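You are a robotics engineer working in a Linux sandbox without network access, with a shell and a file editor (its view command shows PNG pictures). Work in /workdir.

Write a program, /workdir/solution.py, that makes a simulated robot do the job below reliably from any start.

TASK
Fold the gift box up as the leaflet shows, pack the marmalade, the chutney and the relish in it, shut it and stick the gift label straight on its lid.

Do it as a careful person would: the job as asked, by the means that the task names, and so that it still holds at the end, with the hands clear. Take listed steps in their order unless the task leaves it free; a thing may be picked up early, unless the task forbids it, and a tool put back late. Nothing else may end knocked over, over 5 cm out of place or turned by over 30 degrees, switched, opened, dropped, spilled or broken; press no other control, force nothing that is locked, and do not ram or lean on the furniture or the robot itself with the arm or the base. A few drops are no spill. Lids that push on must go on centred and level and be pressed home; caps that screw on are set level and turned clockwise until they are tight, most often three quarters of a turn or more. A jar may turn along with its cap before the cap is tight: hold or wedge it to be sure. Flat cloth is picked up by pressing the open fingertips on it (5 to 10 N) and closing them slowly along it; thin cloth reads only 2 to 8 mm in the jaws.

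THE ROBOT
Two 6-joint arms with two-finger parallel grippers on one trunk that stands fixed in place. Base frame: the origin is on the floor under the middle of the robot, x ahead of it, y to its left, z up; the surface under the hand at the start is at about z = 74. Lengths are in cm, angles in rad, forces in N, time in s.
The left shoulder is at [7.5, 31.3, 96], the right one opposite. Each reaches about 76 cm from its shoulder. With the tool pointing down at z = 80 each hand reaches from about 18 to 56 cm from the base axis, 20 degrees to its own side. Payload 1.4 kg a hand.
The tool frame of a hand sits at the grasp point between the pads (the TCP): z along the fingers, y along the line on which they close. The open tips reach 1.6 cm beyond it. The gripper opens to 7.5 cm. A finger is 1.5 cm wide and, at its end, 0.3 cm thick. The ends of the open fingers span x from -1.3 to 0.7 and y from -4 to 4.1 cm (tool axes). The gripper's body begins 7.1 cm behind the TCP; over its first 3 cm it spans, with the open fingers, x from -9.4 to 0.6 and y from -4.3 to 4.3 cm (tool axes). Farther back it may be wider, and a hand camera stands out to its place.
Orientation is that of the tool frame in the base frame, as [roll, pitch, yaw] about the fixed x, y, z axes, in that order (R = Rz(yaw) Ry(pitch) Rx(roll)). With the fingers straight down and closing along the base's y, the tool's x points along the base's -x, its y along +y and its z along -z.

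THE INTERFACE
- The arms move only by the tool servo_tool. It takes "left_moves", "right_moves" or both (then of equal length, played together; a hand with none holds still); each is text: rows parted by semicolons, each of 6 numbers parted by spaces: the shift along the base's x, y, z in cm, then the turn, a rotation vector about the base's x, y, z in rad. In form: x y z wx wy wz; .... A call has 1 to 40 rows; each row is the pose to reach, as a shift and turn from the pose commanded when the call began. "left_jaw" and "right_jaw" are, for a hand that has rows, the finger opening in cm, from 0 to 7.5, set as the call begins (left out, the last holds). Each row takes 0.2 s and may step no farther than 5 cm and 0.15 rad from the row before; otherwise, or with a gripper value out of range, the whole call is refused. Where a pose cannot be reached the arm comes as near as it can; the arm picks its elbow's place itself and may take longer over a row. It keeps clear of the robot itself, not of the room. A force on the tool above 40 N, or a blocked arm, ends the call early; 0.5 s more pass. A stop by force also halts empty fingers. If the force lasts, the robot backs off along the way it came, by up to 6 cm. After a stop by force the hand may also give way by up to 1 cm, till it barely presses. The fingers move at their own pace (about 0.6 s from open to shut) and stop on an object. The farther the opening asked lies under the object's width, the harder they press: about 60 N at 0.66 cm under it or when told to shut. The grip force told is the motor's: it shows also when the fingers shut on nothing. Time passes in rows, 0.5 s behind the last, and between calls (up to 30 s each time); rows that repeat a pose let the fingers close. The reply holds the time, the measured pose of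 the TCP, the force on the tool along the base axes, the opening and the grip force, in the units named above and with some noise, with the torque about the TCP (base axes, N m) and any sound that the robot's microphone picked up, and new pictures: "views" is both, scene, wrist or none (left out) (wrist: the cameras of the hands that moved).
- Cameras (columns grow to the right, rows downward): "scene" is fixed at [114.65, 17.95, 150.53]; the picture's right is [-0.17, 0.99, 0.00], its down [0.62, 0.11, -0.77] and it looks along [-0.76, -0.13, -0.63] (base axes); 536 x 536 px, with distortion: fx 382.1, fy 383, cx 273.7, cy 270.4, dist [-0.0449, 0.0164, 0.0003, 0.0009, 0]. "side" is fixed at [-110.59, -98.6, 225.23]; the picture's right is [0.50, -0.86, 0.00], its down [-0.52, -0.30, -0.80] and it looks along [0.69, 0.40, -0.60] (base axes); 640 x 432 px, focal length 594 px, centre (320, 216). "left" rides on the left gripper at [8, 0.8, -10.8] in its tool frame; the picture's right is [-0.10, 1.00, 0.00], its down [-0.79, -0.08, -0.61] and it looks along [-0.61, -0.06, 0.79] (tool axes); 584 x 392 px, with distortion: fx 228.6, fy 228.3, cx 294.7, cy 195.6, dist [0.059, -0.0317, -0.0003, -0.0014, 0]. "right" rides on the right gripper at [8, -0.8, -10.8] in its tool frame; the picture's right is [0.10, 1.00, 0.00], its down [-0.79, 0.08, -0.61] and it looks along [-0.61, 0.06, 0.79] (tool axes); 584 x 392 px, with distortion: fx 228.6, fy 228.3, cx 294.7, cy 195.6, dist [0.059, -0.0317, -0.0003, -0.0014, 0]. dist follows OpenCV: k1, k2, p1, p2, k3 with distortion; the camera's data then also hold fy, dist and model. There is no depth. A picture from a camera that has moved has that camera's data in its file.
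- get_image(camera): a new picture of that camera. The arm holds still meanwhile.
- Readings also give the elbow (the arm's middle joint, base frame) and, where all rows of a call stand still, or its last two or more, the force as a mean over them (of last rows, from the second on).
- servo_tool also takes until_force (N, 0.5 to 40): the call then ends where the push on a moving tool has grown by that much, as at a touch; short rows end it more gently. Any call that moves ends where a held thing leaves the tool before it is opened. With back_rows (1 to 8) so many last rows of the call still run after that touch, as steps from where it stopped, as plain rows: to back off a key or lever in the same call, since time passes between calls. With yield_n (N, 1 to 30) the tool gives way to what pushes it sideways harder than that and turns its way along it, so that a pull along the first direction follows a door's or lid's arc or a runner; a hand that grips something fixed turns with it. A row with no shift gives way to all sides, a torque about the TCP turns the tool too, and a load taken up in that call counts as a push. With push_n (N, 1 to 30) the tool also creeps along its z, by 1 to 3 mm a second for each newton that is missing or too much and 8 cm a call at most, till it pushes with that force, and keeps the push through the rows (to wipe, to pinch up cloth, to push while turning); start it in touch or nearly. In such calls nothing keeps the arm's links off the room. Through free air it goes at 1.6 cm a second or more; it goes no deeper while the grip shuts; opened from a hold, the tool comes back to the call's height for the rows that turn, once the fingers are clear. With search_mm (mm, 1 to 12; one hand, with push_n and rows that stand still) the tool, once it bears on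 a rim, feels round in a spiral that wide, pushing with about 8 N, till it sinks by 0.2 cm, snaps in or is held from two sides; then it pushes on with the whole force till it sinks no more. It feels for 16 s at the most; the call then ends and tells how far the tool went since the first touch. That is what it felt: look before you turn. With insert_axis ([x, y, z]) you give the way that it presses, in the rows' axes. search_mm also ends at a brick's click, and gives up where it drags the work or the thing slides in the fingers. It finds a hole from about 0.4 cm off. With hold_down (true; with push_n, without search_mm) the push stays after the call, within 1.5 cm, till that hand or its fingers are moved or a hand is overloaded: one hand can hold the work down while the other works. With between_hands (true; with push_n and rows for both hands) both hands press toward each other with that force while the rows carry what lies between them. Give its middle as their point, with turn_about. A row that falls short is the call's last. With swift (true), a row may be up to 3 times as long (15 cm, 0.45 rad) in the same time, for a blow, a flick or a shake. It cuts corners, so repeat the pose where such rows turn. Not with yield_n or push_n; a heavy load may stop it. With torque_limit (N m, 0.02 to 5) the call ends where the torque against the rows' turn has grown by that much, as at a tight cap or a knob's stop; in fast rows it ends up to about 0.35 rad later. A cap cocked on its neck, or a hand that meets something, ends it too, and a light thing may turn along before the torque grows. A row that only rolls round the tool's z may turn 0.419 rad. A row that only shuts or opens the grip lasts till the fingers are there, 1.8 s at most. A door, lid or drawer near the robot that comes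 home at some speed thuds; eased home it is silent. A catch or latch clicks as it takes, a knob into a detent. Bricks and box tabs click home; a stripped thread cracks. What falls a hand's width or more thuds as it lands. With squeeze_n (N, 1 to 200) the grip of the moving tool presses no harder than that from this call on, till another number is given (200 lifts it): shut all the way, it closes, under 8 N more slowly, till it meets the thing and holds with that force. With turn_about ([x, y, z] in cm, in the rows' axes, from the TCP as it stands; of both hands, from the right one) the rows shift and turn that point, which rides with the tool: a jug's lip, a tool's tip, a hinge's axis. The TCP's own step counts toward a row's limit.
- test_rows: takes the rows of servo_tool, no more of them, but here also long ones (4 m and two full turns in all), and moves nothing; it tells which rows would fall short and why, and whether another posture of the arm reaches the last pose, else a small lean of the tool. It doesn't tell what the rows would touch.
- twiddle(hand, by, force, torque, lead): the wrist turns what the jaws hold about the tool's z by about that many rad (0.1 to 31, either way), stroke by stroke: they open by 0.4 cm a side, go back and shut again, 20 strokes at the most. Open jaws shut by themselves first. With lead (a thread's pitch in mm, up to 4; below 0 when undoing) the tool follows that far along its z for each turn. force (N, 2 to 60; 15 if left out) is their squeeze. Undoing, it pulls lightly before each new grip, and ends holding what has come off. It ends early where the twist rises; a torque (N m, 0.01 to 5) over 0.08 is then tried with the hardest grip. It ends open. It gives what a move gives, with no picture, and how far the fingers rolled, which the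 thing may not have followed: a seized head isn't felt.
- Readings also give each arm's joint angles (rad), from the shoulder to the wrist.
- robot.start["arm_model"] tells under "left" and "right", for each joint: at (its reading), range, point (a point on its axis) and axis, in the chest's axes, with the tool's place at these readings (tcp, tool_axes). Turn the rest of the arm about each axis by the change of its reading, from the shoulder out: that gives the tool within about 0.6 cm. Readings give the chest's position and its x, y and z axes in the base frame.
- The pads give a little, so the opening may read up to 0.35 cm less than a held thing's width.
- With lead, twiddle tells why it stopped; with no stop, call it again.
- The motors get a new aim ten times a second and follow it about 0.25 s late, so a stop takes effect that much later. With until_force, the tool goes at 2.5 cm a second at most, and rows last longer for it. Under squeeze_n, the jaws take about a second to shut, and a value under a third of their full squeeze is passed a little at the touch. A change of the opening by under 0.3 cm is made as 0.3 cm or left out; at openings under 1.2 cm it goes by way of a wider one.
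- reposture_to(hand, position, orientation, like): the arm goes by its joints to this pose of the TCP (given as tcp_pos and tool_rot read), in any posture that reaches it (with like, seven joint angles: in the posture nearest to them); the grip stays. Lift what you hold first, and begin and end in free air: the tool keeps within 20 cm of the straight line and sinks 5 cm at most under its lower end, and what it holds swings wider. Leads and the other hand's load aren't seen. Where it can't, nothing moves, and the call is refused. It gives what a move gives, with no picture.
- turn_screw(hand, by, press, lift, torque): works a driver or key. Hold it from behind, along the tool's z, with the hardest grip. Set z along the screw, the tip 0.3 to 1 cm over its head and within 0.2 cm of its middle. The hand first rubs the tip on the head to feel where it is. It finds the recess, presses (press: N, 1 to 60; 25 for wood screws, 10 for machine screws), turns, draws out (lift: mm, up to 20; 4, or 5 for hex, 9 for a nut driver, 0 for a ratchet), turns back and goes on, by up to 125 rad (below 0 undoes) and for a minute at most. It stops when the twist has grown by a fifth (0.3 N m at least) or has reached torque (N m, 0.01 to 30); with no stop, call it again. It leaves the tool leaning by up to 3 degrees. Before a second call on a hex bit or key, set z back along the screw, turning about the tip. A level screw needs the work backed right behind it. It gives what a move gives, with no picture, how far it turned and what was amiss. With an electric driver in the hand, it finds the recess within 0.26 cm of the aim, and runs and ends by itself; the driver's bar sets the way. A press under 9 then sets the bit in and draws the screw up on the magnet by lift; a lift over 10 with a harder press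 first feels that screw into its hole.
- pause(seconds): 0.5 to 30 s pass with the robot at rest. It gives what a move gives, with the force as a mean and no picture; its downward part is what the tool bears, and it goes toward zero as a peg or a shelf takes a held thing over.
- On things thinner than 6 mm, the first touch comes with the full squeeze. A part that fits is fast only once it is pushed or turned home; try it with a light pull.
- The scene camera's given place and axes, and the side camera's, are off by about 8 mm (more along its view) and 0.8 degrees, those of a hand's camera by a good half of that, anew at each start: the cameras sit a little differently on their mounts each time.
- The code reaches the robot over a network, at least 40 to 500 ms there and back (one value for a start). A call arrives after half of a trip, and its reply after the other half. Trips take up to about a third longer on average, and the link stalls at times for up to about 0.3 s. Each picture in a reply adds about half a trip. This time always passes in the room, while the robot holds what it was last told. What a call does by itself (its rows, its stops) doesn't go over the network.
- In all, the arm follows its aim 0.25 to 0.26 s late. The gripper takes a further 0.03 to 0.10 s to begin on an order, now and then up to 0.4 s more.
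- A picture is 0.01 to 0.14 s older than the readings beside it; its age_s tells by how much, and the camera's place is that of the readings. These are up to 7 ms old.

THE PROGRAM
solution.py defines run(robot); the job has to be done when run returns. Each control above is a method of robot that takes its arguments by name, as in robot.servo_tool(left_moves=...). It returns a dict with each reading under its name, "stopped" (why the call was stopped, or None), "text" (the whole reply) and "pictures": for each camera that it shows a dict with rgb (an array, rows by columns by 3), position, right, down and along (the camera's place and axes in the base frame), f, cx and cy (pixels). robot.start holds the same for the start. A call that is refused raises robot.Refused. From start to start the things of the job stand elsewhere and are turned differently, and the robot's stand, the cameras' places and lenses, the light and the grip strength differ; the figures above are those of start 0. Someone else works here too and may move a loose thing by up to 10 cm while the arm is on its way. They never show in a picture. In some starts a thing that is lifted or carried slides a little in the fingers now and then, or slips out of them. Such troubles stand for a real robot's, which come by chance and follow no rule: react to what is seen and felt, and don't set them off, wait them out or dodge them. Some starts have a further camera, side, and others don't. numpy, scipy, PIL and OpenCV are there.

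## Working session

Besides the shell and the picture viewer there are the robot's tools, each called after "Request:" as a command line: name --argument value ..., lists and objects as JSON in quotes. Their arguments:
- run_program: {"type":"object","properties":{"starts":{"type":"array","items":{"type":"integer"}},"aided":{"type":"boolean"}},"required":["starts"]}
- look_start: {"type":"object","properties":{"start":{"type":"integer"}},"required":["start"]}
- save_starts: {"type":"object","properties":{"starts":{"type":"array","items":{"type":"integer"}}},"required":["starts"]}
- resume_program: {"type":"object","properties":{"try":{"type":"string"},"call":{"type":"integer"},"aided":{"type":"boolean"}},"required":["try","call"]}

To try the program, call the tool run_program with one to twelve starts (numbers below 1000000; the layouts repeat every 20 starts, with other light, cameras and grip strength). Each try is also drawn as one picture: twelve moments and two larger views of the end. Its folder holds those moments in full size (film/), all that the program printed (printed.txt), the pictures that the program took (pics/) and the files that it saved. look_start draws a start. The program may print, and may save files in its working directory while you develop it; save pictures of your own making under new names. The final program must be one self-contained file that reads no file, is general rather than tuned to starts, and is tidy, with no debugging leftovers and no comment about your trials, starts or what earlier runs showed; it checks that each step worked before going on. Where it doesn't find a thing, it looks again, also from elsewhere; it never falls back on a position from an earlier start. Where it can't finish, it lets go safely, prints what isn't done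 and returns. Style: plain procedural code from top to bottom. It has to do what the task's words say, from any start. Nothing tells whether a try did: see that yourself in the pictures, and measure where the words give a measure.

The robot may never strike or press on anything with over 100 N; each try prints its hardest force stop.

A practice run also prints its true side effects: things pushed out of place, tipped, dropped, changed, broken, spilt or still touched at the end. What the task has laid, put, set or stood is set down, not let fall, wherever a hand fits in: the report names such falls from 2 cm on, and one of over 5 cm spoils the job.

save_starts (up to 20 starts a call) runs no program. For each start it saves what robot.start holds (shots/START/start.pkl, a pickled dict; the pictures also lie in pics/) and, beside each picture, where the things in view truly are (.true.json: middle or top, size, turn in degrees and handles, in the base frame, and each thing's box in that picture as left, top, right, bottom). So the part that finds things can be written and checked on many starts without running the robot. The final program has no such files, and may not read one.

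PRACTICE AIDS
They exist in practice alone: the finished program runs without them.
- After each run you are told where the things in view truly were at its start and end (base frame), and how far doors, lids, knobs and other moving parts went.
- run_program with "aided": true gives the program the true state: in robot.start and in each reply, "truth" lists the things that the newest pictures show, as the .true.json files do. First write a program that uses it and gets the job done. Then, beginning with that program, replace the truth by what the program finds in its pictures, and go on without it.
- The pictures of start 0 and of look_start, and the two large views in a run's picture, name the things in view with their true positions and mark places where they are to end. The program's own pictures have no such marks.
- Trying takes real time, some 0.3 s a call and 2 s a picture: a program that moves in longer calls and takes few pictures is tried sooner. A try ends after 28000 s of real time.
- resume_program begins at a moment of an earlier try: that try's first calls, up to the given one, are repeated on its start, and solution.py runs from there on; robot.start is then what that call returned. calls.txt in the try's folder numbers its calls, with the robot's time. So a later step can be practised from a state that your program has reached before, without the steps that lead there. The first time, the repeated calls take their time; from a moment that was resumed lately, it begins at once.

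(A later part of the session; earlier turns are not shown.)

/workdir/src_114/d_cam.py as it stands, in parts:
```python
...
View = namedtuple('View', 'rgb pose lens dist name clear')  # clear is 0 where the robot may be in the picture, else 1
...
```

```bash
cd /workdir; cat > dev/t8.py <<'E'
import sys; sys.path.insert(0, '/workdir')
exec(open('dev/o.py').read())
def first(run, last=40):
    f = open(f'/workdir/runs/{run}/views.pkl', 'rb'); out = []
    while True:
        try: r = pickle.load(f)
        except EOFError: return out
        if r['call'] > last: return out
        v = r['view']; r['view'] = View(cv2.imdecode(v[0], 1), *v[1:5], cv2.imdecode(v[5], 0).astype(np.float32)); out.append(r)
if __name__ == '__main__':
    R = first('114_start63'); print([(r['call'], r['view'].name, r['tag']) for r in R])
E
python3 dev/t8.py; sed -n '/^def viewpoint/,$p' src/e_see.py; grep -h ' things ' runs/11[134]_start*/log.txt | awk '{print $1":"$4}' | tr '\n' ' '
```

```text
[(5, 'left', 'look_at'), (7, 'left', 'look_at'), (9, 'left', 'look_at'), (11, 'left', 'look_at'), (13, 'left', 'look_at'), (15, 'left', 'look_at'), (18, 'right', 'look_at'), (20, 'right', 'look_at'), (22, 'right', 'look_at'), (24, 'right', 'look_at'), (26, 'right', 'look_at'), (28, 'right', 'look_at'), (32, 'scene', 'calibrate_cameras'), (33, 'side', 'calibrate_cameras'), (35, 'right', 'look_at'), (37, 'right', 'look_at'), (39, 'right', 'look_at')]
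def viewpoint(hand, targets, eye, roll=None):
    """A step that has a hand's camera at about eye, with the targets in its picture and clear of the fingers; roll is a wish for the last joint."""
    eyes = eye + np.mgrid[-9:10:3, -9:10:4.5, -4:9:4].reshape(3, -1, 1).transpose(1, 2, 0)
    along = unit(unit(targets - eyes).mean(1, keepdims=True))
    sideways = unit(np.cross(along, EX + 0.01 * EY))
    turns = np.concatenate([turn(EZ, np.arange(0, 360, 20) * DEG) @ turn(EY, pitch * DEG) for pitch in (18, 27)])
    poses = placed(np.stack([np.cross(sideways, along), sideways, along], -1) @ turns, eyes, S[hand]['mount'][:3, 3]).reshape(-1, 4, 4)
    cameras, (q, margin), now = poses @ S[hand]['mount'], ik(hand, poses), ik(hand, where(hand))[0]
    x, y, z = np.moveaxis(apply(np.linalg.inv(cameras), targets), -1, 0)
    lost = ((abs(x) > 1.2 * z) | (y < -0.8 * z) | (y > 0.33 * z)).mean(1) + 0.5 * ((abs(x) < 0.6 * z) & (y > -0.1 * z)).mean(1)
    costs = np.linalg.norm(cameras[:, :3, 3] - eye, axis=1) + 80 * lost + 999 * (margin < 0.13) + (3 * np.linalg.norm(q - now, axis=1) + 2 * abs(q[:, 5]) if roll is None else 12 * abs(q[:, 5] - roll))
    steps = Step(poses[np.argsort(costs)[:500]], S[hand]['goal'].jaw)
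    roomy = slack_of_reachable(hand, steps) > 1.2
    return steps._replace(pose=steps.pose[roomy.argmax()]) if roomy.any() else parked(hand)


def look_at(hand, target, away, roll=None):
    travel({hand: [viewpoint(hand, target + np.c_[disc(7), np.zeros(36)], target + away, roll)]})
    return look(hand)


def look_round_blank(higher):
    """Looks at the flat blank from many places; gives the views with their joint angles, and each hand's sights of the blank."""
    target, looks, sights = apply(S['box'], [4, 0, 0]), [], {hand: [] for hand in SIDE}
    for hand, s in SIDE.items():
        for x, y, z, roll in [(8, 24, 22, -1.6), (-6, 10, 32, -0.9), (6, 8, 28, 0), (-8, 16, 24, 0.6), (-4, 4, 30, 1.5), (4, 20, 28, 1.3)]:
            looks.append((look_at(hand, target, [x, s * y, z + higher], roll), true_angles(hand)))
            if sight := sight_blank(looks[-1][0]):
                sights[hand].append((true_angles(hand), *sight))
        park(hand)
    return looks, sights


def calibrate_arms():
    """Finds the flat blank, learns the errors of the arms from looks at it, and gives those views."""
    views = [view_of(*item) for item in S['robot'].start['pictures'].items()]
    given = {hand: {key: S[hand][key] for key in ('offset', 'base', 'stand', 'mount')} for hand in SIDE}
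    for higher in (0, 3, 6):
        S['box'], fit = match(views, 'card', [(OUTLINE, 1)], TABLE, (40, 0), 45, np.arange(-90, 91, 3) * DEG)
        S['blocks'] = {'things': Block(np.eye(4), [0, -99, 0], [99, 99, TABLE + 8]),
                       'leaflet': Block(np.eye(4), [max(S['box'][0, 3], 25) + 30, -99, 0], [199, 99, TABLE + 28])}
        travel({hand: [parked(hand)._replace(jaw=0)] for hand in SIDE})
        if fit > 0.35:
            looks, sights = look_round_blank(higher)
            good = min(map(len, sights.values())) > 2 and solve_arms(sights) < 2.5
            for hand in SIDE:
                S[hand].update({} if good else given[hand])
                anchor(hand)
            if good:
                return [view._replace(pose=fk(view.name, q + S[view.name]['offset']) @ S[view.name]['mount']) for view, q in looks]
        views = [look(name) for name in [*SIDE, *S['cameras']]]
    raise Trouble('the flat box is not to be made out')


def calibrate_cameras():
    """Learns the poses of the fixed cameras from the flat blank and gives their views; one that doesn't see it is left out from now on."""
    views = [look(name) for name in S['cameras']]
    S['cameras'] = {view.name: S['box'] @ sight[0] for view in views if (sight := sight_blank(view))}
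    return [view._replace(pose=S['cameras'][view.name]) for view in views if view.name in S['cameras']]


33:0.6 33:0.63 33:0.57 33:0.3 37:0.29 41:0.3 33:0.69 33:0.69 33:0.64 33:0.63 33:0.56 33:0.69 33:0.5 33:0.75 33:0.62 33:0.63 33:0.48 33:0.5 33:0.51 33:0.43 33:0.43 33:0.53 33:0.61 33:0.44 33:0.58 33:0.4 
```

```bash
cd /workdir && ls && wc -l src/* && cat src/c_ctl.py
```

```text
dev
dr
geom_dump.py
go
l2
lg
mk
mk2
off
pics
pv
runs
shots
solution.py
src
src_113
src_114
start0
v
   150 src/a_kin.py
   258 src/b_box.py
   270 src/c_ctl.py
    59 src/d_cam.py
   202 src/e_see.py
   104 src/f_things.py
   263 src/f_track.py
   469 src/g_fold.py
    63 src/h_pack.py
   124 src/i_shut.py
   107 src/j_label.py
   198 src/k_job.py
   113 src/z_dbg.py
  2380 total
# ---------------------------------------------------------------- moving the soft arms

FLEX = np.array([0, 0.03, 0.01, 0.19, 0.26, 0]) * DEG  # bend that the motors don't read, per N m
PLAY = np.array([0.17, 0.03, 0.03, 0.11, 0.15, 0]) * DEG  # and play that they don't read
DRAG = np.array([0.35, 1.15, 1.05, 0.85, 0.95, 0.87]) * DEG  # how far friction keeps each joint behind its aim


def motor_angles(hand):
    return np.delete(np.array(S['reply'][hand + '_joint angles']), 2)


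def unread(hand, q):
    torques = gravity(hand, q)
    return S[hand]['offset'] + FLEX * torques + PLAY * np.r_[-S[hand]['swung'], np.tanh(20 * torques[1:])]


def true_angles(hand):
    q = motor_angles(hand)
    return q + unread(hand, q)


def where(hand):
    return fk(hand, true_angles(hand)) if S['robot'] else S[hand]['goal'].pose


def as_read(hand, q):
    return inv(S[hand]['base']) @ fk(hand, q)


def opening(hand):
    return S['reply'][hand + '_finger_gap'] if S['robot'] else S[hand]['goal'].jaw


def check(condition, complaint):
    """In a rehearsal, all goes as planned."""
    if S['robot'] and not condition:
        raise Trouble(complaint)


def set_goal(hand, step):
    S[hand].update(goal=step, body=bodies(hand, step))


def anchor(hand):
    """Gives the arm its present pose as an absolute aim, so that later rows start from a known pose."""
    q = np.clip(motor_angles(hand), Q_LOW + 0.02, Q_HIGH - 0.02)
    T = as_read(hand, q)
    with suppress(S['robot'].Refused):
        S['reply'] = S['robot'].reposture_to(hand=hand, position=T[:3, 3].tolist(), like=np.insert(q, 2, 0).tolist(),
                                             orientation=Rotation.from_matrix(T[:3, :3]).as_euler('xyz').tolist())
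    S[hand].update(aim=T, want=q, way=np.zeros(6))
    set_goal(hand, S[hand]['goal']._replace(pose=where(hand), force=ZERO))


def begin(robot):
    start = robot.start
    cameras = {name: camera_pose(picture) for name, picture in start['pictures'].items()}
    S.update(robot=robot, reply=start, cameras=cameras, caution=0, retry=0, tries=[], patience=4, views=[], blocks={}, table=rectangle(0, 99, 99), folds=dict.fromkeys(PANELS, 0), most=dict.fromkeys(PANELS, 0))
    for hand in SIDE:
        T = pose(Rotation.from_euler('xyz', start[hand + '_tool_rot']).as_matrix(), start[hand + '_tcp_pos'])
        S[hand] = dict(offset=np.zeros(6), base=np.eye(4), stand=np.eye(4), swung=0, mount=inv(T) @ cameras.pop(hand), drag=DRAG, bias=np.zeros(6),
                       goal=Step(T, opening(hand)), holding=False, laden=False, clicked=False, load=LOAD[0, :3])
        anchor(hand)


def between(A, B, t):
    return placed(rotvec(t * logrot(B[:3, :3] @ A[:3, :3].T)) @ A[:3, :3], (1 - t) * apply(A, TIP) + t * apply(B, TIP), TIP)


def apart(A, B):
    return max(np.linalg.norm(apply(A, p) - apply(B, p)) for p in (TIP, ZERO)), np.linalg.norm(logrot(B[:3, :3] @ A[:3, :3].T))


def aim_for(hand, T, force, point):
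    """The pose to command so that the tool truly comes to T against the joints' friction and pushes with force."""
    arm = S[hand]
    q = ik(hand, T)[0]
    q = q - unread(hand, q) + give(hand, q, force, point)
    change = (q - arm['want']) / (0.15 * DEG)
    arm.update(way=np.clip(arm['way'] + change, -1, 1), swung=np.clip(arm['swung'] + 0.3 * change[0], -1, 1), want=q)
    drag = arm['drag'] * [1, 0.28 + 0.1 * abs(gravity(hand, q)[1]), 1, 1, 1, 1]
    return as_read(hand, np.clip(q + arm['way'] * drag + arm['bias'], Q_LOW + 0.005, Q_HIGH - 0.005))


def rows_to(aims):
    """The aims of each hand, with as many aims between them as the limits on a row ask for."""
    rows = {hand: [S[hand]['aim']] for hand in aims}
    for together in zip(*aims.values()):
        count = max(int(max(length / 4.6, angle / 0.145)) + 1 for length, angle in (apart(rows[hand][-1], T) for hand, T in zip(aims, together)))
        for hand, T in zip(aims, together):
            rows[hand] += [between(rows[hand][-1], T, (k + 1) / count) for k in range(count)]
    return {hand: poses[1:] for hand, poses in rows.items()}


def send(aims, **options):
    """Plays lists of aims, one list for each hand. Card that only brushes past both fingers can stop a call, which is then taken up again."""
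    actor = S[next(iter(aims))]
    while S['robot'] and all(aims.values()):
        rows = rows_to(aims)
        for hand in rows:
            start, part = S[hand]['aim'], rows[hand][:40]
            options[hand + '_moves'] = '; '.join(' '.join('%.5f' % v for v in np.r_[T[:3, 3] - start[:3, 3], logrot(T[:3, :3] @ start[:3, :3].T)]) for T in part)
            S[hand]['aim'] = part[-1]
        reply = S['reply'] = S['robot'].servo_tool(**options)
        stop, done = reply['stopped'], 40
        actor['clicked'] |= 'click' in reply['text']
        if any(float(cm) + 8 * float(rad) > 1.5 for cm, rad in re.findall(r'short by ([\d.]+) cm and ([\d.]+) rad', reply['text'])):
            stop = 'out of reach'
        if stop:
            rows = {hand: rows.get(hand, [S[hand]['aim']] * max(map(len, rows.values()))) for hand in SIDE}
            goals = {hand: S[hand]['goal'] for hand in SIDE}
            for hand in SIDE:
                anchor(hand)
            lost = re.search(r'(\d*) \((\w+) hand\): the held thing left', stop)
            if not lost or S[lost[2]]['laden']:
                raise Trouble('a move ended early: ' + stop)
            done = int(lost[1] or len(part)) - 1
            for hand in SIDE:
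                set_goal(hand, goals[hand])
        aims = {hand: poses[done:] for hand, poses in rows.items()}


def move(ways, pace=1.0, spin=0.035, rest=1, **options):
    """Takes hands through lists of steps, at pace cm and spin rad a row; the jaws go to the last step's opening at once. A hand that holds the box pushes back."""
    if not S['robot']:
        for hand, steps in ways.items():
            set_goal(hand, steps[-1])
        return
    for hand, steps in list(ways.items()):
        holder = S[other(hand)]
        if holder['holding'] and not holder['goal'].jaw and any(np.any(step.force) for step in steps + [S[hand]['goal']]):
            ways.setdefault(other(hand), [holder['goal']._replace(force=np.r_[-step.force[:2], holder['goal'].force[2]]) for step in steps])
    aims = {hand: [] for hand in ways}
    for hand in ways:
        S[hand]['want'] = motor_angles(hand)
        if ways[hand][-1].jaw != S[hand]['goal'].jaw:
            options[hand + '_jaw'] = float(np.clip(ways[hand][-1].jaw, 0, 7.5))
    for together in zip(*ways.values()):
        legs = [(hand, S[hand]['goal'], step) for hand, step in zip(ways, together)]
        count = max(int(max(*np.divide(apart(a.pose, b.pose), [pace, spin]), np.linalg.norm(b.force - a.force) / 3) - 1e-6) + 1 for _, a, b in legs)
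        for hand, a, b in legs:
            aims[hand] += [aim_for(hand, between(a.pose, b.pose, t), a.force + t * (b.force - a.force), b.point) for t in np.arange(1, count + 1) / count]
            set_goal(hand, b)
    send({hand: rows + rows[-1:] * rest for hand, rows in aims.items()}, **options)


def play(hand, steps, **options):
    """Takes a hand through steps, with a call for each opening of the jaws."""
    for _, part in groupby(steps, lambda step: step.jaw):
        move({hand: list(part)}, **options)


def set_jaw(hand, jaw, rows=3, **options):
    """Moves the fingers alone."""
    set_goal(hand, S[hand]['goal']._replace(jaw=jaw))
    send({hand: [S[hand]['aim']] * rows}, **{hand + '_jaw': float(np.clip(jaw, 0, 7.5))}, **options)


def let_go(hand):
    """Takes a hand off the card that it presses or grips."""
    arm, goal = S[hand], S[hand]['goal']
    arm['holding'] = False
    if (goal.touch or np.any(goal.force)) and not arm['laden']:
        jaw = max(goal.jaw, 3.5 * bool(goal.touch))
        if jaw > goal.jaw or np.any(goal.force):
            move({hand: [Step(goal.pose, jaw)]}, rest=0, squeeze_n=200)
        ends = np.array([shift(far * unit(up * EZ - goal.pose[:3, 2])) @ goal.pose for far in (4, 8) for up in (0, 0.5, 3)])
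        room = slack(hand, Step(np.r_[ends, [goal.pose]], jaw))
        if min(room[-1], slack(hand, Step(goal.pose))) < 0.2:
            move({hand: [Step(ends[np.argmax(np.minimum(room[:-1], 0.2))], jaw)]}, rest=0)
        set_goal(hand, Step(*arm['goal'][:2]))


def route(hand, step):
    """Joint angles, one set for each row, that take a hand through free air to a step."""
    way = [true_angles(hand)]
    way += find_way(hand, way[0], ik(hand, step.pose)[0], step.jaw)
    rows = [way[:1]]
    for a, b in zip(way, way[1:]):
        poses = fk(hand, np.linspace(a, b, 13))
        paces = np.interp(apply(poses, TIP)[1:, 2] - TABLE, [1.5, 5], [1.5, 4])
        spent = np.cumsum([0] + [max(np.divide(apart(*pair), [pace, 0.135])) + 1e-6 for pace, *pair in zip(paces, poses, poses[1:])])
        rows += [a + np.outer(np.interp(np.linspace(0, spent[-1], int(spent[-1]) + 2)[1:], spent, np.linspace(0, 1, 13)), b - a), [b]]
    return np.concatenate(rows)


def stagger(routes, jaws):
    """Routes of one length, in which the second hand sets out as early as it safely may."""
    (first, these), (second, those) = routes.items()
    gaps = np.array([arms_gap(body(second, those, jaws[second]), middles) for middles in body(first, these, jaws[first])])
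    for wait in range(len(these)):
        times = np.arange(max(len(these), wait + len(those)))
        i, j = np.minimum(times, len(these) - 1), np.clip(times - wait, 0, len(those) - 1)
        if (gaps[i, j] > 6)[(i < len(these) - 1) & (j > 0)].all():
            return {first: these[i], second: those[j]}


def hindered(hand, steps):
    return min(arms_slack(bodies(hand, step), S[other(hand)]['body']) for step in steps) < 1.5


def busy(hand):
    return S[hand]['laden'] or bool(S[hand]['goal'].touch) or np.any(S[hand]['goal'].force)


def travel(plans, may_park=True):
    """Takes hands through free air to the first of their steps, and an idle hand out of the way of those steps."""
    hands = sorted(plans, key=lambda hand: hindered(hand, plans[hand][:1]))
    for hand in hands:
        let_go(hand)
        S[hand]['base'] = S[hand]['stand']
    if not busy(other(hands[0])) and hindered(hands[0], plans[hands[0]][:1 if hands[1:] else None]):
        park(other(hands[0]))
    starts, jaws, routes = {hand: Step(where(hand), S[hand]['goal'].jaw) for hand in hands}, {hand: plans[hand][0].jaw for hand in hands}, {}
    for hand in hands:
        try:
            routes[hand] = S['robot'] and route(hand, plans[hand][0])
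        except Trouble:
            if hands[1:] or busy(other(hand)) or not may_park:
                raise
            travel({other(hand): [parked(other(hand))]}, False)
            routes[hand] = route(hand, plans[hand][0])
        set_goal(hand, Step(*plans[hand][0][:2]))
    if S['robot']:
        for hand in hands:
            set_goal(hand, starts[hand])
        rows = stagger(routes, jaws) if hands[1:] else routes
        move({hand: [Step(T, jaws[hand]) for T in fk(hand, rows[hand][1:])] for hand in hands}, pace=4.5, spin=0.145, rest=0, squeeze_n=200)
        for hand in hands:
            learn_friction(hand, routes[hand][-1] - routes[hand][-5:][0])


def carry(hand, steps, load):
    """Travels with a thing in the fingers; load is its middle in the tool's frame."""
    S[hand]['load'] = load
    try:
        travel({hand: [step._replace(jaw=0) for step in steps]})
    finally:
        S[hand]['load'] = LOAD[0, :3]


def learn_friction(hand, moved):
    """Adapts the model of the joints' friction to where a free move has ended."""
    arm = S[hand]
    miss = np.clip(arm['want'] - motor_angles(hand), -0.8 * DEG, 0.8 * DEG) * (arm['way'] * moved > 2 * DEG)
    arm['drag'] = np.clip(arm['drag'] + 0.15 * miss * arm['way'], 0.5 * DRAG, 1.7 * DRAG)
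    arm['bias'] = np.clip(arm['bias'] + 0.15 * miss, -0.5 * DEG, 0.5 * DEG)


def parked(hand):
    return Step(pose(DOWN, [30, 38 * SIDE[hand], 98]), S[hand]['goal'].jaw)


def park(hand):
    travel({hand: [parked(hand)]})


def lag(hand):
    goal = S[hand]['goal']
    return apply(goal.pose, goal.point) - apply(where(hand), goal.point)


def follow(hand, steps, act=play, **options):
    """Takes a hand through steps one by one, pushing the harder the more it has fallen behind."""
    extra = ZERO
    for step in steps:
        act(hand, [step._replace(force=step.force + extra)], rest=0, **options)
        extra = 0.9 * extra + 1.6 * lag(hand)
        extra = extra / max(1, np.linalg.norm(extra) / 6)
```

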